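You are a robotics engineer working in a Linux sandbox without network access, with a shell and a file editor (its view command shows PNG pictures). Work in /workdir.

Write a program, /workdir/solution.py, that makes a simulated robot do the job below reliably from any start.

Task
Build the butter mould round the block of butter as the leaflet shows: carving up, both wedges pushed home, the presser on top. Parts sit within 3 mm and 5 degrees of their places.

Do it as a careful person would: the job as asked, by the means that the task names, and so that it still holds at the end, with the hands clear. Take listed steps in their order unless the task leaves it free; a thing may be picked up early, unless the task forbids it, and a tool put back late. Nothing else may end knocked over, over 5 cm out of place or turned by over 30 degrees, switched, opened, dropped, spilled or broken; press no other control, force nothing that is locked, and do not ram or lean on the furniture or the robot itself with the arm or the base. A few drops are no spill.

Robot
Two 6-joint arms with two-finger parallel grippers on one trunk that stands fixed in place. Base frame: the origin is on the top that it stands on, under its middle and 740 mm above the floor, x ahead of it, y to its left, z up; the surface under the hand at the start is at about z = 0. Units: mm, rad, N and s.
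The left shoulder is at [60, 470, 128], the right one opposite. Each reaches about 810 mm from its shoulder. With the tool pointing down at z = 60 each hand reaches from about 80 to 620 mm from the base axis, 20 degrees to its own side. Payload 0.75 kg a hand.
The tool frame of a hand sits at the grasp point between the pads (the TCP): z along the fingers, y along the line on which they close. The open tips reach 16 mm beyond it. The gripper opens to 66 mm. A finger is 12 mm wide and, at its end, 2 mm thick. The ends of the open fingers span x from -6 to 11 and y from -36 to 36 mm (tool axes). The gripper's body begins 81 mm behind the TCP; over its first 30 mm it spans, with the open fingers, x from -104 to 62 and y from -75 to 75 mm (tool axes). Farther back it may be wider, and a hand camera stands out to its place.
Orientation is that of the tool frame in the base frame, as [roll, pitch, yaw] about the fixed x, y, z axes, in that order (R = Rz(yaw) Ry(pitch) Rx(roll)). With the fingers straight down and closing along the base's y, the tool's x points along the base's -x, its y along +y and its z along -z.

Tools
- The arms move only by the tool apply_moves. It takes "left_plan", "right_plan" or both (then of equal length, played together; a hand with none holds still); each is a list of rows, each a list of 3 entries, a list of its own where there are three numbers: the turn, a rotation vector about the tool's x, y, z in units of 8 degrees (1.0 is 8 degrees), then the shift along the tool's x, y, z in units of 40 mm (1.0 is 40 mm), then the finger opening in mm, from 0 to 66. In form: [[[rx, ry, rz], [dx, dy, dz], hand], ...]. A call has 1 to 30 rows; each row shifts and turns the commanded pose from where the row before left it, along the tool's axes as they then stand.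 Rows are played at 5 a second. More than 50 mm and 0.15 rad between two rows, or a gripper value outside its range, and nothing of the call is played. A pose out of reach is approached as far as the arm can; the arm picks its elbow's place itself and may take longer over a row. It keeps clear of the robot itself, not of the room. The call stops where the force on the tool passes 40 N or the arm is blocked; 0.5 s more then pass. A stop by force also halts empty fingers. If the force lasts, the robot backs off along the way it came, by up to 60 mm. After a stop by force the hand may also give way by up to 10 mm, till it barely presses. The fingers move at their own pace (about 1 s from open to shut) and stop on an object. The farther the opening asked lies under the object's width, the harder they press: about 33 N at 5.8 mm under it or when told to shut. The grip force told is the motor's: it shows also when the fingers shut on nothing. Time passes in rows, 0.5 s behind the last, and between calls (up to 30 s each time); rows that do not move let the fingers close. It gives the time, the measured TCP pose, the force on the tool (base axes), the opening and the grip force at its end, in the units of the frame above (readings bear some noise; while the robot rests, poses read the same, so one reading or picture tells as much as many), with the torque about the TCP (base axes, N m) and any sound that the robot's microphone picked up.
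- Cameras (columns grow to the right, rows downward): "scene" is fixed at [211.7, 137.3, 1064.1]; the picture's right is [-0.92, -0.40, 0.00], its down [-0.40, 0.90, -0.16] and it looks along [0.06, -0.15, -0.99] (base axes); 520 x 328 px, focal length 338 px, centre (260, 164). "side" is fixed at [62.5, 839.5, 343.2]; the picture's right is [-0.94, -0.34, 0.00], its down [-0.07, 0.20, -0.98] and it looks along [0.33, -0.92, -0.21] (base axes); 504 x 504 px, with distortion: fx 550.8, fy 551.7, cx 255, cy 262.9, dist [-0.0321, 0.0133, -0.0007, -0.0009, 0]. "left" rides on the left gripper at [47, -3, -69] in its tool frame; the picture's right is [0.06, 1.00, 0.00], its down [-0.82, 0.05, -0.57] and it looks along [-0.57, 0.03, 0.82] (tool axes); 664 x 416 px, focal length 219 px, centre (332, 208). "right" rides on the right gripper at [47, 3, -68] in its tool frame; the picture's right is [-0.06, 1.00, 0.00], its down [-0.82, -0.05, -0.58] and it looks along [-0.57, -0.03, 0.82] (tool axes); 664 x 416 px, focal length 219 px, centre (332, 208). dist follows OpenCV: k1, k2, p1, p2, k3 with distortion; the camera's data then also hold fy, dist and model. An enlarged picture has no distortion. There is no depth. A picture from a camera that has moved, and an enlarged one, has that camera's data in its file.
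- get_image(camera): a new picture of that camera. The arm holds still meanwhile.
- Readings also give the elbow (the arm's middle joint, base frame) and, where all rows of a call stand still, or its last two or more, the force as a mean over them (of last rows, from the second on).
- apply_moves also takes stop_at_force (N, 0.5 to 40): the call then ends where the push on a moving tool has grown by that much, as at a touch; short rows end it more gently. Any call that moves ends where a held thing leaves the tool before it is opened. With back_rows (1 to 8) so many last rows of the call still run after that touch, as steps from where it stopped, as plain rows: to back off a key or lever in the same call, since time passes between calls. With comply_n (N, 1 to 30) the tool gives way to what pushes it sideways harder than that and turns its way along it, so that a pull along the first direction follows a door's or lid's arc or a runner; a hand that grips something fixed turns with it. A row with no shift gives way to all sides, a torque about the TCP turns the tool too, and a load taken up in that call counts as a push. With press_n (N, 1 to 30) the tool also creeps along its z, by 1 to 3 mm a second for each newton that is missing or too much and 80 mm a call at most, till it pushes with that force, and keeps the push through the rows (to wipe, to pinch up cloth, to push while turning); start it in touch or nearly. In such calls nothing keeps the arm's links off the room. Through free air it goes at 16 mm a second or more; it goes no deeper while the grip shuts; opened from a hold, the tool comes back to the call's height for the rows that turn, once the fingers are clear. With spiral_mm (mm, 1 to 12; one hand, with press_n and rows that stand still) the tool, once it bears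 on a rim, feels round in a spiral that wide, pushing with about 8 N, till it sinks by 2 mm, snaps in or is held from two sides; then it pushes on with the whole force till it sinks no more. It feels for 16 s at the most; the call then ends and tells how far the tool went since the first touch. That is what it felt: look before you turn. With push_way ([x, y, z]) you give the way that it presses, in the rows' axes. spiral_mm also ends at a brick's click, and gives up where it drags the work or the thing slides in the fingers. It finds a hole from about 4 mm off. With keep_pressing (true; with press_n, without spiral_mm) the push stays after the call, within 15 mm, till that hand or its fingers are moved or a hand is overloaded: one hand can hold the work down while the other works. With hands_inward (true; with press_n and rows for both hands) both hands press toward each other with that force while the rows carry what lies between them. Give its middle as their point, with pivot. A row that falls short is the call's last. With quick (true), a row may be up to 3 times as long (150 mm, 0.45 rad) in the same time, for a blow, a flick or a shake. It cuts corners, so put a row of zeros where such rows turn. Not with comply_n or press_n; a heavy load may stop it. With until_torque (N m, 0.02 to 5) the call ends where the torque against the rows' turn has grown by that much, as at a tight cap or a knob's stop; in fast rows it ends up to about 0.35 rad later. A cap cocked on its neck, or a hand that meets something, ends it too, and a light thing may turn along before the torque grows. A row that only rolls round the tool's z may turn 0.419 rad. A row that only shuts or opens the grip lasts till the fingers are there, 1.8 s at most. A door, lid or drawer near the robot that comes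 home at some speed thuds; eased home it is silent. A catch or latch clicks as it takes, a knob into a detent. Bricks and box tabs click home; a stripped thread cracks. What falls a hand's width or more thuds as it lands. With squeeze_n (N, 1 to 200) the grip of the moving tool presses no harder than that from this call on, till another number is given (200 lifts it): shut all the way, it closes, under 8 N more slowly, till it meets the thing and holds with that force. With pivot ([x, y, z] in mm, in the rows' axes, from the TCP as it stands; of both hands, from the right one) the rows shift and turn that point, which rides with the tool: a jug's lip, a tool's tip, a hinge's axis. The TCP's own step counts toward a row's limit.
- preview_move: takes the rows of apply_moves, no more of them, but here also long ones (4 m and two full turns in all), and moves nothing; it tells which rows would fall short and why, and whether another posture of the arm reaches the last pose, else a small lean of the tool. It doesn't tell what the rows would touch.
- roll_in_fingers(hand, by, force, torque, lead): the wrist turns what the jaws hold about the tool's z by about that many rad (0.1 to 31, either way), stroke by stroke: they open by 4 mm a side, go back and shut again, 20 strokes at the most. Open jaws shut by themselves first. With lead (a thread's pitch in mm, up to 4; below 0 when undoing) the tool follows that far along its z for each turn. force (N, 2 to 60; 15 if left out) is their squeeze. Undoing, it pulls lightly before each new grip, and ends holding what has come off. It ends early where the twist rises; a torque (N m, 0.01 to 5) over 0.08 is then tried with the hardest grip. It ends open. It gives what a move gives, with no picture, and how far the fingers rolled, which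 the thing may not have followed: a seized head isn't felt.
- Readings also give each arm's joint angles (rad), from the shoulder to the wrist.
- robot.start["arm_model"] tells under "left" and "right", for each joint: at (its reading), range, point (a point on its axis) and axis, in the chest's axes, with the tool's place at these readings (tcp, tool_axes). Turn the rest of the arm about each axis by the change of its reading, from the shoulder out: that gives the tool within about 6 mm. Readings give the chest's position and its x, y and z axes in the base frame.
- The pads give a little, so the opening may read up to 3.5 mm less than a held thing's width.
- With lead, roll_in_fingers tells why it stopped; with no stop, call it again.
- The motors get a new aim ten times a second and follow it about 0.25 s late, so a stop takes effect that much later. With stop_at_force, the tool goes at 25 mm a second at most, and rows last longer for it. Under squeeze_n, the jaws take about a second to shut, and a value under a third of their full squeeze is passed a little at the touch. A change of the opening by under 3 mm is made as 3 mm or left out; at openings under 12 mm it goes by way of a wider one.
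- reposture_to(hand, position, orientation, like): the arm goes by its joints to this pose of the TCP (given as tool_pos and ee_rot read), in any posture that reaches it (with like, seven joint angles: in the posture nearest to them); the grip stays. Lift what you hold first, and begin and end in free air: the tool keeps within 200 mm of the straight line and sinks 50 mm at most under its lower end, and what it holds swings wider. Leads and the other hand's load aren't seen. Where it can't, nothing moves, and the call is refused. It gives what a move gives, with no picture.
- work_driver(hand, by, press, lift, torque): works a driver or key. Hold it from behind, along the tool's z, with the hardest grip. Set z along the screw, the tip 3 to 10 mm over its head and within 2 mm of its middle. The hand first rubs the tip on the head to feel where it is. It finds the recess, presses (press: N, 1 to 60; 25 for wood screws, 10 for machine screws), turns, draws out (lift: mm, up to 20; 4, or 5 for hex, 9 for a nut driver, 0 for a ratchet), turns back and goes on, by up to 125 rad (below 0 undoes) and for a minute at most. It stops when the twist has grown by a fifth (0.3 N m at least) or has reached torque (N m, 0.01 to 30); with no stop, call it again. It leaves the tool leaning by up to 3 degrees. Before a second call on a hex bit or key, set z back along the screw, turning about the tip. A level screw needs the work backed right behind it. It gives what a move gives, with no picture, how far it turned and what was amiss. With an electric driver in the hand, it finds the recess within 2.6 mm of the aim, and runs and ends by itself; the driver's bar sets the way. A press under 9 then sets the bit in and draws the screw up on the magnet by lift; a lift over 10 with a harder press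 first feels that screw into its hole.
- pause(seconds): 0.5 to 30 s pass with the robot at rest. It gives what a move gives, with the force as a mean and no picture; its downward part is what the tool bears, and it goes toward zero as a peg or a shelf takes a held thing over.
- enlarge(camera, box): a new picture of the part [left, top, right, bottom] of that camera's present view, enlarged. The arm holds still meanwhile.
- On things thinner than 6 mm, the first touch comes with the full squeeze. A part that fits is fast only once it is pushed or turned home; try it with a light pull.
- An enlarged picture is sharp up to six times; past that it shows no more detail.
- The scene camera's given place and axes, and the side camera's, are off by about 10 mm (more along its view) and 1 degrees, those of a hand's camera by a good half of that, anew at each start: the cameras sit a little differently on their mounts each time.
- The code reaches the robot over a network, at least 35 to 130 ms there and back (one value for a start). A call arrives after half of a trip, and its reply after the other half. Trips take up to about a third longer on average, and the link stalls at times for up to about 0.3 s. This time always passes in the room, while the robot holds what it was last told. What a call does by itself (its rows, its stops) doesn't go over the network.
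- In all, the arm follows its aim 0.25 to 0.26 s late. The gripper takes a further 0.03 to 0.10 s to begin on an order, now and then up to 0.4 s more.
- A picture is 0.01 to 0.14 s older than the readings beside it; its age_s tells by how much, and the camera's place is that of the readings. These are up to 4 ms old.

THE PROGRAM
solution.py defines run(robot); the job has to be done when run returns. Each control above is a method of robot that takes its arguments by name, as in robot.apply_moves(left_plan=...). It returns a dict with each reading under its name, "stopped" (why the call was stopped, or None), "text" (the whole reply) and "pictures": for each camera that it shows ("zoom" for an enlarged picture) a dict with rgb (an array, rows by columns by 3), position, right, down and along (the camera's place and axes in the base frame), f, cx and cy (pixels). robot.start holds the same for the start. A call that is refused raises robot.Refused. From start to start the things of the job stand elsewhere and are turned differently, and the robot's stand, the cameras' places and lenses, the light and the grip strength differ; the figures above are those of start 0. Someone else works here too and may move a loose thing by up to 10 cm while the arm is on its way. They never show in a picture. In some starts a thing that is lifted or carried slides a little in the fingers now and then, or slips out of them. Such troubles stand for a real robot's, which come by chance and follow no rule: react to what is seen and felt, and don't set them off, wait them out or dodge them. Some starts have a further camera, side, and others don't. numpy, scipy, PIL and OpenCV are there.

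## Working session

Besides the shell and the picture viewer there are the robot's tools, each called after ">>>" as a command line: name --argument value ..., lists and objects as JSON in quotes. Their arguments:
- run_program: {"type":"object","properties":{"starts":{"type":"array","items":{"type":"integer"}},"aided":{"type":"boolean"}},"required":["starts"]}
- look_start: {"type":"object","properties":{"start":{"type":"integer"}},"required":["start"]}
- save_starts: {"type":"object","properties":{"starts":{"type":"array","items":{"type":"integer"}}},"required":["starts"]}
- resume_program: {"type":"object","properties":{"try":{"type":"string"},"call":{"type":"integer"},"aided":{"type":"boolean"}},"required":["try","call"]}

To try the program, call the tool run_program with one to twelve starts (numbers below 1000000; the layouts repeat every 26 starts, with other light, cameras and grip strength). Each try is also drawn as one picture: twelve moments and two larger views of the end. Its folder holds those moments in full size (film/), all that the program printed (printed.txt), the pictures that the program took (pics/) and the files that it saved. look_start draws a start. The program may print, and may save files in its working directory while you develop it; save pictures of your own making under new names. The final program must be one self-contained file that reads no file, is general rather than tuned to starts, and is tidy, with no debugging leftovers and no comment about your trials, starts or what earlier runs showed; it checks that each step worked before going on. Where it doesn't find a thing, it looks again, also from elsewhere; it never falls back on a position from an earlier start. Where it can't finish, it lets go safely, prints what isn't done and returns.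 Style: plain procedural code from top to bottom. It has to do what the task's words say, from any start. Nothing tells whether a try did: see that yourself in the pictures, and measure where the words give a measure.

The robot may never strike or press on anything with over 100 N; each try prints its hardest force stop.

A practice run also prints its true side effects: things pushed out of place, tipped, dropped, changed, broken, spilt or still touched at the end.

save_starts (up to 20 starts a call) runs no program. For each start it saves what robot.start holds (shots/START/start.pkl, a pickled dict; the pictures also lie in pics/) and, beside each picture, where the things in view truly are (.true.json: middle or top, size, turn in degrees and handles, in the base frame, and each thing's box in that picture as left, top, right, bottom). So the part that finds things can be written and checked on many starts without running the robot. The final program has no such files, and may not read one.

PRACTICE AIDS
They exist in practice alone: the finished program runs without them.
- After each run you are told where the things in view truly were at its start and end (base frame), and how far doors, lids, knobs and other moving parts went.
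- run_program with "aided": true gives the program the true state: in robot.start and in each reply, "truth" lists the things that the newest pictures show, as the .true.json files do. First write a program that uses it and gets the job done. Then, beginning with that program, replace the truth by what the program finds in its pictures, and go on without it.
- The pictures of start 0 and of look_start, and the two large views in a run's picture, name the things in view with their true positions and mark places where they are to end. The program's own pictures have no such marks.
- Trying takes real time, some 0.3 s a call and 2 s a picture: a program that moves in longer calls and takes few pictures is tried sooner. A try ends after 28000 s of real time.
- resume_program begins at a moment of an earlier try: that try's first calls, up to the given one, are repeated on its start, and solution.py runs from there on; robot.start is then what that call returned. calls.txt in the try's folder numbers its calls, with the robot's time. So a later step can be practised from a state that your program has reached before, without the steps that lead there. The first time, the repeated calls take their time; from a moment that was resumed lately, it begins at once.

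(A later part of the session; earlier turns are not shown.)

```bash
cd /workdir && wc -l src/*.py dev/*.py && cat src/10_base.py src/20_shapes.py
```

```text
   120 src/10_base.py
   156 src/20_shapes.py
   206 src/30_vision.py
   279 src/40_motion.py
   145 src/50_look.py
   209 src/60_survey.py
   216 src/70_plan.py
   196 src/80_work.py
  1623 dev/_all.py
    21 dev/bias.py
    96 dev/dbg.py
    49 dev/exp1.py
    62 dev/exp2.py
    15 dev/exp3.py
    24 dev/exp4.py
    25 dev/exp5.py
    29 dev/geo_all.py
    18 dev/geo_all2.py
    30 dev/geo_bed.py
    53 dev/geo_finger.py
    18 dev/id1.py
    16 dev/id2.py
    19 dev/id3.py
     9 dev/id4.py
    71 dev/lib0.py
   829 dev/lib1.py
    24 dev/off.py
    19 dev/p1.py
    12 dev/plot.py
    28 dev/s1.py
    17 dev/s2.py
    28 dev/s3.py
    20 dev/s4.py
    13 dev/s5.py
    13 dev/s6.py
    19 dev/s7.py
    35 dev/shapes0.py
     9 dev/t1.py
    26 dev/t2.py
   190 dev/vis0.py
  4987 total
"""Build the butter mould round the block of butter, in the leaflet's order.

Every thing is a small solid model. The cameras fit these models to the edges in their
pictures, which tells where things lie and where the hands truly are. One hand carries
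a part, the other one watches, and the last millimetres are found by touch.
Units are mm and rad; a pose is a 4 x 4 matrix.
"""
import itertools

import cv2
import numpy as np
from scipy.spatial.transform import Rotation

inv = np.linalg.inv
norm = np.linalg.norm
RANDOM = np.random.default_rng(0)


# ---------------------------------------------------------------- poses

def frame(axes, origin=(0, 0, 0)):
    pose = np.eye(4)
    pose[:3, :3] = axes
    pose[:3, 3] = origin
    return pose


def shift(x=0, y=0, z=0):
    return np.array([[1, 0, 0, x], [0, 1, 0, y], [0, 0, 1, z], [0, 0, 0, 1.0]])


def rot_x(angle):
    c, s = np.cos(angle), np.sin(angle)
    return np.array([[1, 0, 0, 0], [0, c, -s, 0], [0, s, c, 0], [0, 0, 0, 1]])


def rot_y(angle):
    c, s = np.cos(angle), np.sin(angle)
    return np.array([[c, 0, s, 0], [0, 1, 0, 0], [-s, 0, c, 0], [0, 0, 0, 1]])


def rot_z(angle):
    c, s = np.cos(angle), np.sin(angle)
    return np.array([[c, -s, 0, 0], [s, c, 0, 0], [0, 0, 1, 0], [0, 0, 0, 1]])


HALF_TURN = rot_z(np.pi)


def from_steps(steps):
    """The pose that a shift and a rotation vector (six numbers) lead to."""
    return frame(Rotation.from_rotvec(steps[3:]).as_matrix(), steps[:3])


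def to_steps(pose):
    return np.r_[pose[:3, 3], Rotation.from_matrix(pose[:3, :3]).as_rotvec()]


def carry(pose, points):
    return points @ pose[:3, :3].T + pose[:3, 3]


def apart(a, b):
    """Distance and angle between two poses."""
    steps = to_steps(inv(a) @ b)
    return norm(steps[:3]), norm(steps[3:])


def between(a, b, mm, rad):
    """Evenly spaced poses from a (left out) to b."""
    steps = to_steps(inv(a) @ b)
    count = int(max(norm(steps[:3]) / mm, norm(steps[3:]) / rad)) + 1
    return [a @ from_steps(steps * k / count) for k in range(1, count + 1)]


def heading(pose):
    return np.arctan2(pose[1, 0], pose[0, 0])


# ---------------------------------------------------------------- the arms' geometry

HANDS = ('left', 'right')
OTHER = {'left': 'right', 'right': 'left'}
SENSE = {'left': -1, 'right': 1}
SHOULDER = {'left': np.array([60, 470, 128.0]), 'right': np.array([60, -470, 128.0])}
UPPER_ARM, FOREARM, WRIST_TO_TOOL = np.array([60, 0, 300.0]), 300, 200
JOINT_LOW = np.array([-1.9, -1.7, 0.3, -2.6, 0.3, -3.02])
JOINT_HIGH = np.array([1.9, 1.18, 2.9, 2.6, 2.15, 3.02])


def arm_links(hand, q):
    """Elbow, wrist and tool pose for the six joint angles q."""
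    sense = SENSE[hand]
    upper = rot_z(sense * q[0]) @ rot_y(q[1])
    lower = upper @ rot_y(q[2])
    elbow = SHOULDER[hand] + upper[:3, :3] @ UPPER_ARM
    wrist = elbow + FOREARM * lower[:3, 2]
    tool = lower @ rot_z(sense * q[3]) @ rot_y(q[4]) @ rot_z(sense * q[5])
    tool[:3, 3] = wrist + WRIST_TO_TOOL * tool[:3, 2]
    return elbow, wrist, tool


def tool_at(hand, q):
    return arm_links(hand, q)[2]


def joints_for(hand, tool):
    """Joint angles for a tool pose, elbow up; None where it is out of reach."""
    sense, upper = SENSE[hand], norm(UPPER_ARM)
    x, y, z = tool[:3, 3] - WRIST_TO_TOOL * tool[:3, 2] - SHOULDER[hand]
    cos = (x * x + y * y + z * z - upper ** 2 - FOREARM ** 2) / (2 * upper * FOREARM)
    if abs(cos) > 1:
        return None
    bend, crook = np.arccos(cos), np.arctan2(UPPER_ARM[0], UPPER_ARM[2])
    lean = np.arctan2(np.hypot(x, y), z) - np.arctan2(FOREARM * np.sin(bend), upper + FOREARM * cos)
    swing = np.arctan2(y, x)
    m = (rot_z(swing) @ rot_y(lean + bend)).T @ tool
    q = np.array([sense * swing, lean - crook, bend + crook, sense * np.arctan2(m[1, 2], m[0, 2]),
                  np.arccos(np.clip(m[2, 2], -1, 1)), sense * np.arctan2(m[2, 1], -m[2, 0])])
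    return q if np.all(q > JOINT_LOW) and np.all(q < JOINT_HIGH) else None


# ---------------------------------------------------------------- models of the things

COLOUR = {'table': (110, 128, 148), 'oak': (145, 112, 84), 'beech': (190, 164, 130), 'walnut': (88, 63, 52),
          'pin': (130, 100, 72), 'butter': (240, 223, 164), 'paper': (198, 184, 168), 'white': (214, 208, 203),
          'black': (45, 45, 45), 'hole': (33, 22, 18)}


def oblong(x0, x1, y0, y1, z):
    return np.array([[x0, y0, z], [x1, y0, z], [x1, y1, z], [x0, y1, z]], float)


def loft(low, high, stuff):
    """The convex solid between two outlines: its faces, edges and enclosing ball."""
    corners = np.r_[low, high]
    middle = corners.mean(0)
    low_next, high_next = np.roll(low, -1, 0), np.roll(high, -1, 0)
    lids = [np.cross(ring[1] - ring[0], ring[2] - ring[1]) for ring in (low, high)]
    normals = np.r_[np.cross(high_next - low, high - low_next), lids]
    on_face = np.r_[low, low[:1], high[:1]]
    normals *= (np.sign(np.sum(normals * (on_face - middle), 1)) / norm(normals, axis=1))[:, None]
    edges = np.stack([np.r_[low, high, low], np.r_[low_next, high_next, high]], 1)
    return dict(normals=normals, offsets=np.sum(normals * on_face, 1), edges=edges, middle=middle,
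                radius=norm(corners - middle, axis=1).max(), stuff=stuff)


def block(x0, x1, y0, y1, z0, z1, stuff):
    return loft(oblong(x0, x1, y0, y1, z0), oblong(x0, x1, y0, y1, z1), stuff)


def bevelled_foot(x, y):
    return loft(oblong(2.3 - x, x - 2.3, 2.3 - y, y - 2.3, 0), oblong(-x, x, -y, y, 4.5), 'beech')


def turned(x, outline, stuff, sides=12):
    """A round piece standing at x, from a list of (radius, height)."""
    angle = np.arange(sides) * 2 * np.pi / sides
    rings = [np.c_[x + r * np.cos(angle), r * np.sin(angle), np.full(sides, z)] for r, z in outline]
    return [loft(low, high, stuff) for low, high in zip(rings, rings[1:])]


def mirrored(solids, x, y):
    """The solids together with their image under x -> x * sign, y -> y * sign."""
    signs = np.array([x, y, 1.0])
    return solids + [dict(solid, **{key: solid[key] * signs for key in ('normals', 'edges', 'middle')})
                     for solid in solids]


BED_QUARTER = [block(90.35, 105, 29.7, 42.3, 0, 18, 'oak'), block(13, 20, 44, 66, 18, 60, 'oak'),
               loft(oblong(13, 20, 44, 66, 60), oblong(15, 20, 44, 66, 64), 'oak')]
BED_HALF = mirrored(BED_QUARTER, -1, 1) + turned(35, [(4, 18), (4, 24), (2.75, 26)], 'beech') + [
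    block(-105, 105, 42.3, 66, 0, 18, 'oak'), block(-90.35, 90.35, 29.7, 42.3, 0, 12, 'oak'),
    loft(oblong(-13, 13, 48, 66, 18), oblong(-13, 13, 53, 66, 60), 'oak'),
    loft(oblong(-13, 13, 53, 66, 60), oblong(-13, 13, 56, 66, 64), 'oak')]
SIDE_END = [block(70.4, 90, -6, 6, 4.5, 85, 'beech'), block(59.6, 70.4, -1, 6, 4.5, 85, 'beech')] + turned(
    80.3, [(3.5, 85), (3.5, 103), (2.25, 105)], 'pin')
WEDGE_OUTLINES = [oblong(-x, x, -y, y, z)
                  for x, y, z in ((10, 3, 0), (12, 3.23, 4), (12, 6.5, 60), (12, 6.5, 95), (10, 4.5, 97))]

# Each model has its origin in the middle of its foot, x along its length and z up.
SOLIDS = {
    'bed': [block(-105, 105, -29.7, 29.7, 0, 18, 'oak')] + mirrored(BED_HALF, -1, -1),
    'plate': [block(-59, 59, -29, 29, 0, 15, 'beech')],
    'butter': [block(-55.6, 55.6, -26.1, 26.1, 0, 43.6, 'butter')],
    'side board': [block(-59.6, 59.6, -6, 6, 4.5, 85, 'beech'), bevelled_foot(90, 6)] + mirrored(SIDE_END, -1, 1),
    'end board': [block(-34.5, 34.5, -5, 5, 4.5, 79, 'beech'), bevelled_foot(34.5, 5)],
    'wedge': [loft(low, high, 'walnut') for low, high in zip(WEDGE_OUTLINES, WEDGE_OUTLINES[1:])],
    'tie bar': [block(-50, 50, -8, 8, 0, 15, 'walnut')]
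    + mirrored(turned(36, [(4.3, 14), (4.3, 15.02)], 'hole'), -1, 1),
    'presser': [block(-58.5, 58.5, -29, 29, 0, 12, 'beech')]
    + turned(0, [(11, 12), (11, 38), (16.2, 41), (16.2, 55), (11.2, 60)], 'beech', 16),
    'leaflet': [loft(oblong(-210, 210, -96.7, -96.6, 5.5), oblong(-210, 210, 56, 56.1, 264), 'paper')],
    'long rack': [block(-103.5, 103.5, -45, 45, 0, 24, 'walnut')],
    'short rack': [block(-47.5, 47.5, -44, 44, 0, 24, 'walnut')],
    'wedge rack': [block(-62, 62, -23, 23, 0, 36, 'walnut')],
}

# Plain boxes round each thing, to keep clear of.
BOXES = {
    'bed': [(-105, 105, -66, 66, 0, 18), (-20, 20, 44, 66, 0, 64), (-20, 20, -66, -44, 0, 64),
            (-39, 39, -4, 4, 0, 26)],
    'side board': [(-90, 90, -6, 6, 0, 85), (76.8, 83.8, -3.5, 3.5, 85, 105), (-83.8, -76.8, -3.5, 3.5, 85, 105)],
    'presser': [(-58.5, 58.5, -29, 29, 0, 12), (-16, 16, -16, 16, 0, 60)],
    'leaflet': [(-210, 210, 21 * step - 96, 96, 0, 38 * step + 38) for step in range(7)],
}
for key, solids in SOLIDS.items():
    corners = np.concatenate([solid['edges'][:, 0] for solid in solids])
    BOXES.setdefault(key, [tuple(np.c_[corners.min(0), corners.max(0)].ravel())])

# A hand, in the tool's axes. A finger is a row of outlines, measured from its own jaw.
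FINGER_OUTLINES = [oblong(-1.5, 8.4, -0.15, 1.45, 16), oblong(-16.55, 16.55, 4.06, 19.6, -25),
                   oblong(-27, 27, 7, 30, -58), oblong(-22, 22, 7, 30, -81)]
FINGER = [loft(FINGER_OUTLINES[1], FINGER_OUTLINES[0], 'black'),
          dict(loft(FINGER_OUTLINES[2], FINGER_OUTLINES[1], 'black'), edges=np.zeros((0, 2, 3)))]
GRIPPER_BOXES = [(-30, 25, -75, 75, -112, -81), (38, 64, -14, 14, -108, -76), (-45, 30, -32, 32, -230, -112),
                 (-108, -45, -26, 26, -162, -105)]
GRIPPER = [block(*box, 'black') for box in GRIPPER_BOXES]


# ---------------------------------------------------------------- the picture of the world

# Each node is a thing, a hand or a camera, with its pose in its parent (None: the robot's base).
NODES = {}


def kind(name):
    return name.rstrip(' 12')


def put(name, parent, pose, solids=None):
    if solids is None:
        solids = SOLIDS.get(kind(name), ())
    NODES[name] = dict(parent=parent, pose=pose, home=pose, solids=solids)


def world(name):
    if name is None:
        return np.eye(4)
    return world(NODES[name]['parent']) @ NODES[name]['pose']


def attach(name, parent, pose=None):
    """Let a node ride with another one, from where it is or from the given place in the world."""
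    NODES[name].update(pose=inv(world(parent)) @ (world(name) if pose is None else pose), parent=parent)


def move_node(name, pose):
    attach(name, NODES[name]['parent'], pose)


def set_poses(poses):
    for name, pose in poses.items():
        NODES[name]['pose'] = pose


def rides_on(name, carrier):
    while name is not None and name != carrier:
        name = NODES[name]['parent']
    return name is not None


def things(carrier=None):
    """The things on the table, or a carrier with the things that ride on it."""
    if carrier is not None:
        return [name for name in NODES if kind(name) in BOXES and rides_on(name, carrier)]
    return [name for name in NODES if kind(name) in BOXES and not any(rides_on(name, hand) for hand in HANDS)]


def corners_of(names):
    return np.concatenate([carry(world(name), np.array(list(itertools.product(box[:2], box[2:4], box[4:]))))
                           for name in names for box in BOXES[kind(name)]])


def foot_of(name):
    return oblong(*BOXES[kind(name)][0][:4], 0)
```

```bash
cd /workdir && cat src/30_vision.py src/40_motion.py
```

```text
# ---------------------------------------------------------------- fitting the models to pictures

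TABLE_TOP = 1.0
# Brightness and two colour differences, from the logarithms of red, green and blue.
TINTS = np.array([[1 / 3, 1 / 3, 1 / 3], [0.9, 0, -0.9], [-0.6, 1.2, -0.6]])
STUFFS = list(COLOUR)
LOG_COLOUR = np.log([COLOUR[stuff] for stuff in STUFFS])


def project(view, points):
    """Pixels and depths of points of the world."""
    local = carry(inv(world(view['camera'])), points)
    return view['f'] * local[..., :2] / np.maximum(local[..., 2:], 1) + view['centre'], local[..., 2]


def rays(view, pixels):
    local = np.c_[(pixels - view['centre']) / view['f'], np.ones(len(pixels))]
    return local @ world(view['camera'])[:3, :3].T


def inside(view, pixels, border=0):
    size = np.array(view['rgb'].shape[1::-1])
    return np.all((pixels > border) & (pixels < size - border), -1)


def cast(view, pixels, names=NODES):
    """Depth, surface normal and stuff that the models show at these pixels."""
    eye, way = world(view['camera'])[:3, 3], rays(view, pixels)
    depth = (TABLE_TOP - eye[2]) / np.minimum(way[:, 2], -1e-3)
    normal = np.tile([0, 0, 1.0], (len(way), 1))
    stuff = np.full(len(way), STUFFS.index('table'))
    length = norm(way, axis=1)
    for name in names:
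        pose = world(name)
        start, local = carry(inv(pose), eye), way @ pose[:3, :3]
        for solid in NODES[name]['solids']:
            to_middle = solid['middle'] - start
            near = np.flatnonzero((local @ to_middle / length) ** 2 > to_middle @ to_middle - solid['radius'] ** 2)
            if not len(near):
                continue
            slope = local[near] @ solid['normals'].T + 1e-12
            reach = (solid['offsets'] - solid['normals'] @ start) / slope
            entries = np.where(slope < 0, reach, -1e9)
            entry = entries.max(1)
            hit = (entry < np.where(slope < 0, 1e9, reach).min(1)) & (entry > 0) & (entry < depth[near])
            depth[near[hit]] = entry[hit]
            normal[near[hit]] = solid['normals'][entries[hit].argmax(1)] @ pose[:3, :3].T
            stuff[near[hit]] = STUFFS.index(solid['stuff'])
    return depth, normal, stuff


def edge_marks(view, names, spacing=7):
    """Points on the edges of these nodes that should show, with the change of colour across them."""
    rows = []
    for number, name in enumerate(names):
        edges, pose = np.concatenate([solid['edges'] for solid in NODES[name]['solids']]), world(name)
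        ends, depth = project(view, carry(pose, edges))
        length = norm(ends[:, 1] - ends[:, 0], axis=1)
        count = (np.clip(np.round(length / spacing), length > 2.5, 150) * (depth.max(1) > 15)).astype(int)
        edge = np.repeat(np.arange(len(edges)), count)
        share = (np.arange(len(edge)) - (np.cumsum(count) - count)[edge] + 0.5) / count[edge]
        run = edges[edge, 1] - edges[edge, 0]
        point = edges[edge, 0] + run * share[:, None]
        pixel, depth = project(view, carry(pose, point))
        along = project(view, carry(pose, point + 1e-4 * run))[0] - pixel
        along /= norm(along, axis=1, keepdims=True) + 1e-12
        row = np.c_[point, pixel, -along[:, 1], along[:, 0], depth, np.full(len(edge), number)]
        rows.append(row[(depth > 15) & inside(view, pixel, 6)])
    rows = np.concatenate(rows)
    pixel, across, depth = rows[:, 3:5], rows[:, 5:7], rows[:, 7]
    probes = [pixel + step * across for step in (-0.25, 0.25, -2.5, 2.5)]
    reach, normal, stuff = [a.reshape(4, len(rows), *a.shape[1:]) for a in cast(view, np.concatenate(probes))]
    spot = rays(view, pixel) * depth[:, None]
    touches = np.array([abs(np.sum(normal[k] * (rays(view, probes[k]) * reach[k][:, None] - spot), 1)) < 0.05
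                        for k in (0, 1)])
    in_sight = touches.any(0) & (touches | (reach[:2] > depth)).all(0)
    in_sight &= reach[:2].max(0) > depth * (1 - 2 / view['f']) - 0.4
    shows = (np.sum(normal[0] * normal[1], 1) < 0.8) | (stuff[0] != stuff[1])
    shows |= ~touches.all(0) & (abs(reach[0] - reach[1]) > 2)
    shade = LOG_COLOUR[stuff] + 0.45 * np.clip(normal[..., 2:], 0, 1)
    alone = (abs(shade[2:] - shade[:2]).max(2) < 0.15).all(0)
    black = stuff[:2] == STUFFS.index('black')
    change = (shade[1] - shade[0]) @ TINTS.T
    change[black.any(0), 1:] = 0
    keep = in_sight & shows & alone & ~black.all(0)
    return dict(names=names, point=rows[keep, :3], across=across[keep], node=rows[keep, 8].astype(int),
                change=change[keep])


def marks_in_world(marks):
    poses = np.array([world(name) for name in marks['names']])[marks['node']]
    return np.einsum('nij,nj->ni', poses[:, :3, :3], marks['point']) + poses[:, :3, 3]


def edge_strength(slope, change):
    """How well a slope of the tints agrees with the expected change of colour."""
    size = norm(change, axis=-1)
    agreeing = np.sum(slope * change, -1) / (size + 1e-9)
    return np.where(size > 0.2, np.maximum(agreeing, -0.25 * agreeing), 0.7 * abs(slope[..., 0]))


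def find_edges(view, marks, spread):
    """For each mark the nearest good edge of the picture, and how far it can be trusted."""
    pixel, across = project(view, marks_in_world(marks))[0], marks['across']
    if not len(pixel):
        return pixel, np.zeros(0)
    offsets = np.arange(-int(2.5 * spread) - 4, int(2.5 * spread) + 5)
    profile = 0
    for step in range(-2, 3):
        start = pixel + step * across[:, ::-1] * (1, -1) - 0.5
        grid = (start[:, None] + offsets[:, None] * across[:, None]).astype(np.float32)
        profile += cv2.remap(view['rgb'], grid, None, cv2.INTER_LINEAR, borderMode=cv2.BORDER_REPLICATE) / 5
    level = cv2.blur(profile, (9, 1)) + 12
    slope = cv2.filter2D(profile, -1, np.array([[-0.25, -0.5, 0, 0.5, 0.25]]))
    strength = edge_strength((slope / level) @ TINTS.T, marks['change'][:, None])
    peak = np.zeros(strength.shape, bool)
    peak[:, 2:-2] = (strength[:, 2:-2] > strength[:, 1:-3]) & (strength[:, 2:-2] >= strength[:, 3:-1])
    merit = peak * strength ** 2 / (strength ** 2 + 0.07 ** 2) * np.exp(-0.5 * (offsets / (spread + 0.7)) ** 2)
    each, best = np.arange(len(pixel)), np.clip(merit.argmax(1), 2, len(offsets) - 3)
    strength = edge_strength((slope / level[each, best][:, None]) @ TINTS.T, marks['change'][:, None])
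    before, top, after = (strength[each, best + k] for k in (-1, 0, 1))
    offset = offsets[best] + np.clip(0.5 * (before - after) / np.minimum(before - 2 * top + after, -1e-6), -1, 1)
    return pixel + offset[:, None] * across, (merit.max(1) > 0) * top ** 2 / (top ** 2 + 0.07 ** 2)


def sensitivity(view, marks, free):
    """By how many pixels each mark moves across its edge as each free node shifts and turns."""
    camera, points = world(view['camera']), marks_in_world(marks)
    local = carry(inv(camera), points)
    pull = np.c_[marks['across'], -np.sum(marks['across'] * local[:, :2], 1) / local[:, 2]]
    pull = pull * view['f'] / local[:, 2:] @ camera[:3, :3].T
    columns = []
    for name in free:
        sign = np.array([rides_on(seen, name) for seen in marks['names']], float) - rides_on(view['camera'], name)
        pose = world(name)
        own = pull @ pose[:3, :3]
        columns.append(sign[marks['node'], None] * np.c_[own, np.cross(carry(inv(pose), points), own)])
    return np.hstack(columns)


def fit(sights, free, spreads=(6, 4, 2.5, 1.5, 1), expected=None):
    """Move the free nodes till the models lie on the pictures' edges.

    sights lists (view, names of the nodes to fit in it); free gives each node's leeway, as six
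    standard deviations round its expected pose. Returns, for each name, the share of its edges found.
    """
    expected = {name: NODES[name]['pose'] for name in free} | (expected or {})
    stiffness = 1 / np.concatenate([free[name] for name in free]) ** 2
    for spread in spreads:
        found = []
        for view, names in sights:
            marks = view['marks'] = edge_marks(view, names)
            found.append((view, marks) + find_edges(view, marks, spread))
        for narrowing in (0.8, 0.55, 0.35):
            strain = np.concatenate([to_steps(inv(expected[name]) @ NODES[name]['pose']) for name in free])
            matrix, drive = np.diag(stiffness), -stiffness * strain
            for view, marks, edge, trust in found:
                miss = np.sum((edge - project(view, marks_in_world(marks))[0]) * marks['across'], 1)
                weight = trust / (1 + (miss / max(0.7, spread * narrowing)) ** 2) ** 2 / (1 + 0.3 * spread) ** 2
                slopes = sensitivity(view, marks, free)
                matrix += slopes.T * weight @ slopes
                drive += slopes.T * weight @ miss
                marks['good'] = (abs(miss) < 1.2) & (trust > 0.25)
            for name, steps in zip(free, np.linalg.solve(matrix, drive).reshape(-1, 6)):
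                NODES[name]['pose'] = NODES[name]['pose'] @ from_steps(steps)
    tally = {}
    for view, marks, _, _ in found:
        view['share'] = marks['good'].sum() / (len(marks['good']) + 5)
        for number, name in enumerate(marks['names']):
            tally.setdefault(name, []).extend(marks['good'][marks['node'] == number])
        tally.setdefault('all', []).extend(marks['good'])
    return {name: sum(good) / (len(good) + 5) for name, good in tally.items()}


def steps_grid(**ranges):
    """All combinations of small motions; each axis is given as (extent, spacing)."""
    axes = []
    for axis in ('x', 'y', 'z', 'rx', 'ry', 'rz'):
        extent, spacing = ranges.get(axis, (0, 1))
        axes.append(np.arange(-round(extent / spacing), round(extent / spacing) + 1) * spacing)
    return np.stack(np.meshgrid(*axes), -1).reshape(-1, 6).astype(float)


def best_motion(sights, pivot, steps, blur_mm):
    """Of the given motions about the pivot, the one that best lays the models on the edges."""
    score, turns = np.zeros(len(steps)), Rotation.from_rotvec(steps[:, 3:]).as_matrix()
    for view, names in sights:
        marks = edge_marks(view, names, 10)
        if not len(marks['node']):
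            continue
        some = RANDOM.permutation(len(marks['node']))[:200]
        points, across = marks_in_world(marks)[some], marks['across'][some].astype(np.float32)
        blur = np.clip(blur_mm * view['f'] / np.median(project(view, points)[1]), 1, 12)
        tints = (np.log(cv2.GaussianBlur(view['rgb'], (0, 0), blur) + 12) @ TINTS.T).astype(np.float32)
        slopes = [cv2.Sobel(tints, -1, dx, 1 - dx, scale=0.3 * blur) for dx in (1, 0)]
        local = carry(inv(pivot), points)
        for some_steps in np.array_split(np.arange(len(steps)), len(steps) // 2000 + 1):
            tried = local @ turns[some_steps].transpose(0, 2, 1) + steps[some_steps, None, :3]
            pixel = (project(view, carry(pivot, tried))[0] - 0.5).astype(np.float32)
            right, down = (cv2.remap(slope, pixel, None, cv2.INTER_NEAREST) for slope in slopes)
            strength = edge_strength(right * across[:, :1] + down * across[:, 1:], marks['change'][some])
            strength = np.maximum(strength - norm(right * across[:, 1:] - down * across[:, :1], axis=-1), 0)
            score[some_steps] += np.sum(strength / (strength + 0.25), 1)
    return pivot @ from_steps(steps[np.argmax(score - 1e-6 * norm(steps, axis=1))]) @ inv(pivot)


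# ---------------------------------------------------------------- moving an arm

# q: the joints as read. aim: where the last order would leave them in free air. side: the way
# each joint last moved. bias: how the true tool pose is turned and shifted from the one read.
ARM = {hand: dict(side=np.zeros(6), opening=66, bias=np.eye(4), load=None) for hand in HANDS}
LINK = {}


class Trouble(Exception):
    """A step did not work."""


def true_pose(hand, read):
    bias = ARM[hand]['bias']
    return frame(bias[:3, :3] @ read[:3, :3], read[:3, 3] + bias[:3, 3])


def read_pose(hand, tool):
    bias = ARM[hand]['bias']
    return frame(bias[:3, :3].T @ tool[:3, :3], tool[:3, 3] - bias[:3, 3])


def learn_bias(hand):
    tool, read = world(hand), ARM[hand]['read']
    ARM[hand]['bias'] = frame(tool[:3, :3] @ read[:3, :3].T, tool[:3, 3] - read[:3, 3])


def reach(hand, tool):
    """Joint readings at which the hand truly has this pose, or None."""
    return joints_for(hand, read_pose(hand, tool))


def note(reply):
    """Take over the readings of a reply."""
    for hand in HANDS:
        if hand + '_tool_pos' in reply:
            arm = ARM[hand]
            arm['q'] = np.delete(reply[hand + '_joint angles'], 2)
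            arm['read'] = frame(Rotation.from_euler('xyz', reply[hand + '_ee_rot']).as_matrix(),
                                reply[hand + '_tool_pos'])
            arm['gap'], arm['force'] = reply[hand + '_finger_gap'], np.array(reply[hand + '_wrist_force'])
            put(hand, None, true_pose(hand, arm['read']), GRIPPER)
            put(hand + ' finger 1', hand, shift(y=arm['gap'] / 2), FINGER)
            put(hand + ' finger 2', hand, shift(y=-arm['gap'] / 2), mirrored(FINGER, 1, -1)[len(FINGER):])


def order_for(hand, q, side):
    """The pose to command so that the joints come to rest at q, allowing for sag and friction."""
    upper, lower = np.sin(q[1] + 0.2), np.sin(q[1] + q[2])
    sag = np.array([0, 18 * upper + 12 * lower, 9.5 * lower, 0, 0, 0])
    play = np.array([3.6, 2.8, 2, 2.8, 2.3, 5]) + 0.4 * abs(sag)
    return tool_at(hand, q + (side * play - sag) / 1000)


def drive(hand, path, pace=1.0, **options):
    """Take the arm through a list of joint angles. Returns why it was stopped, or None."""
    arm = ARM[hand]
    orders = [order_for(hand, arm['aim'], arm['side'])]
    for q in path:
        moves = ((q - arm['aim']) * arm['side'] > 0) | (abs(q - arm['aim']) > 0.002)
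        arm['side'] = np.where(moves, np.sign(q - arm['aim']), arm['side'])
        arm['aim'] = np.where(moves, q, arm['aim'])
        orders += between(orders[-1], order_for(hand, arm['aim'], arm['side']), 48 * pace, 0.145 * pace)
    rows = []
    for before, after in zip(orders, orders[1:] + orders[-1:]):
        steps = to_steps(inv(before) @ after)
        rows.append([(steps[3:] / np.radians(8)).tolist(), (steps[:3] / 40).tolist(), arm['opening']])
    for some in np.array_split(np.arange(len(rows)), len(rows) // 30 + 1):
        reply = LINK['robot'].apply_moves(**{hand + '_plan': [rows[k] for k in some]}, **options)
        note(reply)
        if reply['stopped']:
            arm.update(aim=arm['q'], side=np.zeros(6))
            return reply['stopped']
    return None


def straight(hand, start, goal, mm=8):
    """Joint angles along the straight way between two tool poses, or None if it leaves the reach."""
    path = [reach(hand, tool) for tool in between(start, goal, mm, mm / 200)]
    if any(q is None for q in path) or abs(np.diff(path + path[-1:], axis=0)).max() > 0.5:
        return None
    return path


def aimed(hand):
    """The true pose that the hand is heading for."""
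    return true_pose(hand, tool_at(hand, ARM[hand]['aim']))


def push_to(hand, goal, mm=8, **options):
    """Aim the hand at a pose along a straight line, even if something holds it back."""
    path = straight(hand, aimed(hand), goal, mm)
    if path is None:
        raise Trouble(f'the {hand} hand cannot reach that far')
    return drive(hand, path, **options)


def go_to(hand, goal, mm=12, within=1.5):
    """Bring the hand to a pose through free air, in a straight line, and correct what it falls short."""
    arm = ARM[hand]
    points = np.array([[0, 0, 16], [0, 0, -30]])
    if arm['load']:
        points = carry(inv(world(hand)) @ world(arm['load']), foot_of(arm['load']))
    for _ in range(6):
        if push_to(hand, goal, mm):
            raise Trouble(f'the {hand} hand met something')
        if norm((carry(world(hand), points) - carry(goal, points)) * (1, 1, 0.6), axis=1).max() < within:
            return
        error = arm['q'] - arm['aim']
        arm['aim'] = arm['aim'] + 0.75 * error * (abs(error) > 0.002)


def set_fingers(hand, opening, **options):
    ARM[hand]['opening'] = float(opening)
    drive(hand, [], **options)


# ---------------------------------------------------------------- keeping clear

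def box_points(box, spacing):
    """Points over the surface of a box."""
    axes = [np.linspace(low, high, int((high - low) / spacing) + 2) for low, high in np.reshape(box, (3, 2))]
    points = np.stack(np.meshgrid(*axes), -1).reshape(-1, 3)
    return points[np.any((points == points.min(0)) | (points == points.max(0)), 1)]


def finger_points():
    rings = np.concatenate([np.linspace(low, high, count, endpoint=False) for low, high, count
                            in zip(FINGER_OUTLINES, FINGER_OUTLINES[1:], (7, 3, 2))])
    return np.r_[rings, (rings + np.roll(rings, 1, 1)) / 2].reshape(-1, 3)


FINGER_POINTS = finger_points()
BODY_POINTS = np.concatenate([box_points(box, 35) for box in GRIPPER_BOXES])
# The robot's own post and arm mounts, and the far end of its working space.
FIXED_BOXES = [(-50, 50, -50, 50, 0, 40), (-25, 25, -25, 25, 0, 1100), (770, 900, -1500, 1500, 0, 500)] + [
    (-60, 60 + x, y - half, y + half, 0, height) for y in (-470, 470)
    for x, half, height in ((65, 65, 170), (108, 45, 15), (80, 80, 15), (45, 108, 15))]


def jaw_points(opening):
    finger = FINGER_POINTS + (0, opening / 2, 0)
    return np.r_[finger, finger * (1, -1, 1)]


def hand_points(opening):
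    return np.r_[jaw_points(opening)[::2], BODY_POINTS]


def thing_points(name, pose):
    return carry(pose, np.concatenate([box_points(box, 15) for box in BOXES[kind(name)]]))


def hand_boxes(tool, opening):
    boxes = list(GRIPPER_BOXES)
    for points in np.split(FINGER_POINTS[:len(FINGER_POINTS) // 2], 4):
        low, high = points.min(0) + (0, opening / 2, -6), points.max(0) + (2, opening / 2 + 2, 0)
        boxes += [(low[0], high[0], y0, y1, low[2], high[2]) for y0, y1 in ((low[1], high[1]), (-high[1], -low[1]))]
    return [(tool, box) for box in boxes]


def arm_boxes(hand, q):
    elbow, wrist, _ = arm_links(hand, q)
    boxes = []
    for start, end in ((SHOULDER[hand], elbow), (elbow, wrist)):
        way = end - start
        pose = shift(*start) @ rot_z(np.arctan2(way[1], way[0])) @ rot_y(np.arctan2(norm(way[:2]), way[2]))
        boxes.append((pose, (-45, 45, -50, 50, -30, norm(way) + 35)))
    return boxes


def thing_boxes(names):
    return [(world(name), box) for name in names for box in BOXES[kind(name)]]


def surroundings(hand, leave_out=(), other_arm=True):
    """All that this hand has to keep clear of, as (pose, box)."""
    boxes = [(np.eye(4), box) for box in FIXED_BOXES]
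    names = things()
    if other_arm:
        other = OTHER[hand]
        boxes += arm_boxes(other, ARM[other]['q']) + hand_boxes(world(other), ARM[other]['gap'])
        names += things(other)
    return boxes + thing_boxes(name for name in names if name not in leave_out)


def distance_to(boxes, points):
    """For each row of points, the least distance to the boxes."""
    least = np.full(len(points), 1e3)
    middle = points.mean(1)
    radius = norm(points - middle[:, None], axis=2).max()
    for pose, box in boxes:
        low, high = np.array(box[::2]), np.array(box[1::2])
        centre, half = carry(pose, (low + high) / 2), (high - low) / 2
        near = norm(np.maximum(abs((middle - centre) @ pose[:3, :3]) - half, 0), axis=1) < radius + 60
        if near.any():
            out = abs((points[near] - centre) @ pose[:3, :3]) - half
            distance = np.sqrt(np.sum(np.maximum(out, 0) ** 2, 2)) + np.minimum(out.max(2), 0)
            least[near] = np.minimum(least[near], distance.min(1))
    return least


def clearance(hand, path, points, boxes, table=True):
    """For each posture, the room left round the arm and round these points of its tool."""
    links = [arm_links(hand, q) for q in path]
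    outline = np.array([carry(true_pose(hand, tool), points) for _, _, tool in links])
    limbs = np.array([np.linspace(elbow, wrist, 7) for elbow, wrist, _ in links])
    room = np.minimum(distance_to(boxes, outline), distance_to(boxes, limbs) - 45)
    return np.minimum(room, outline[..., 2].min(1)) if table else room


def joint_line(start, goal, step=0.03):
    count = int(np.max(abs(goal - start) * (1, 1, 0.8, 0.5, 0.6, 0.3)) / step) + 1
    return list(np.linspace(start, goal, count + 1)[1:])


def find_route(hand, goal):
    """Postures that lead from here to the goal with room to spare, or None."""
    arm = ARM[hand]
    points = hand_points(arm['gap'])
    if arm['load']:
        points = np.r_[points, thing_points(arm['load'], inv(world(hand)) @ world(arm['load']))]
    boxes, start = surroundings(hand), arm['q']
    ends = np.array([start, goal])
    room_at_ends = np.minimum(clearance(hand, ends, points, boxes), 25) - 2

    def is_free(a, b):
        """The wanted room is 25 mm, less only near the two ends."""
        line = np.array(joint_line(a, b))
        wanted = np.minimum((room_at_ends + 45 * norm(line[:, None] - ends, axis=2)).min(1), 25)
        return all(np.all(clearance(hand, line[k::4], points, boxes) > wanted[k::4])
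                   for k in range(min(4, len(line))))

    trees = [[[start]], [[goal]]]
    for attempt in range(400):
        grown, other = trees[attempt % 2], trees[1 - attempt % 2]
        way = grown[0]
        if attempt:
            if attempt < 7 or RANDOM.random() < 0.5:
                way = grown[-1 if attempt < 7 else RANDOM.integers(len(grown))]
                rise = (0, 0, 45) if attempt < 7 else RANDOM.normal((0, 0, 35), 30)
                step = joints_for(hand, shift(*rise) @ tool_at(hand, way[-1]))
            else:
                target = start + (goal - start) * RANDOM.random()
                target += RANDOM.normal((0, -0.3, 0, 0, 0, 0), (0.3, 0.35, 0.35, 0.15, 0.35, 0.4))
                target = np.clip(target, JOINT_LOW, JOINT_HIGH)
                way = min(grown, key=lambda branch: norm(branch[-1] - target))
                step = way[-1] + (target - way[-1]) * min(1, RANDOM.uniform(0.1, 0.7) / norm(target - way[-1]))
            if step is None or not is_free(way[-1], step):
                continue
            way = way + [step]
            grown.append(way)
        rest = min(other, key=lambda branch: norm(branch[-1] - way[-1]))
        if is_free(way[-1], rest[-1]):
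            stops = (way + rest[::-1])[::-1 if attempt % 2 else 1]
            route = [stops.pop(0)]
            while stops:
                far = next((k for k in range(len(stops) - 1, 0, -1) if is_free(route[-1], stops[k])), 0)
                route.append(stops[far])
                stops = stops[far + 1:]
            return route
    return None


def travel(hand, goal):
    """Take the arm to a posture, round whatever is in the way."""
    route = find_route(hand, goal)
    if route is None:
        raise Trouble(f'no clear way for the {hand} hand')
    path = []
    for start, end in zip(route, route[1:]):
        count = len(joint_line(start, end, 0.04 if ARM[hand]['load'] else 0.055)) + 2
        share = np.arange(1, count + 1) / count
        path += list(start + np.outer(share - 0.1 * np.sin(2 * np.pi * share), end - start))
    if drive(hand, path):
        raise Trouble(f'the {hand} hand met something')
    ARM[hand]['aim'] = ARM[hand]['q']
```

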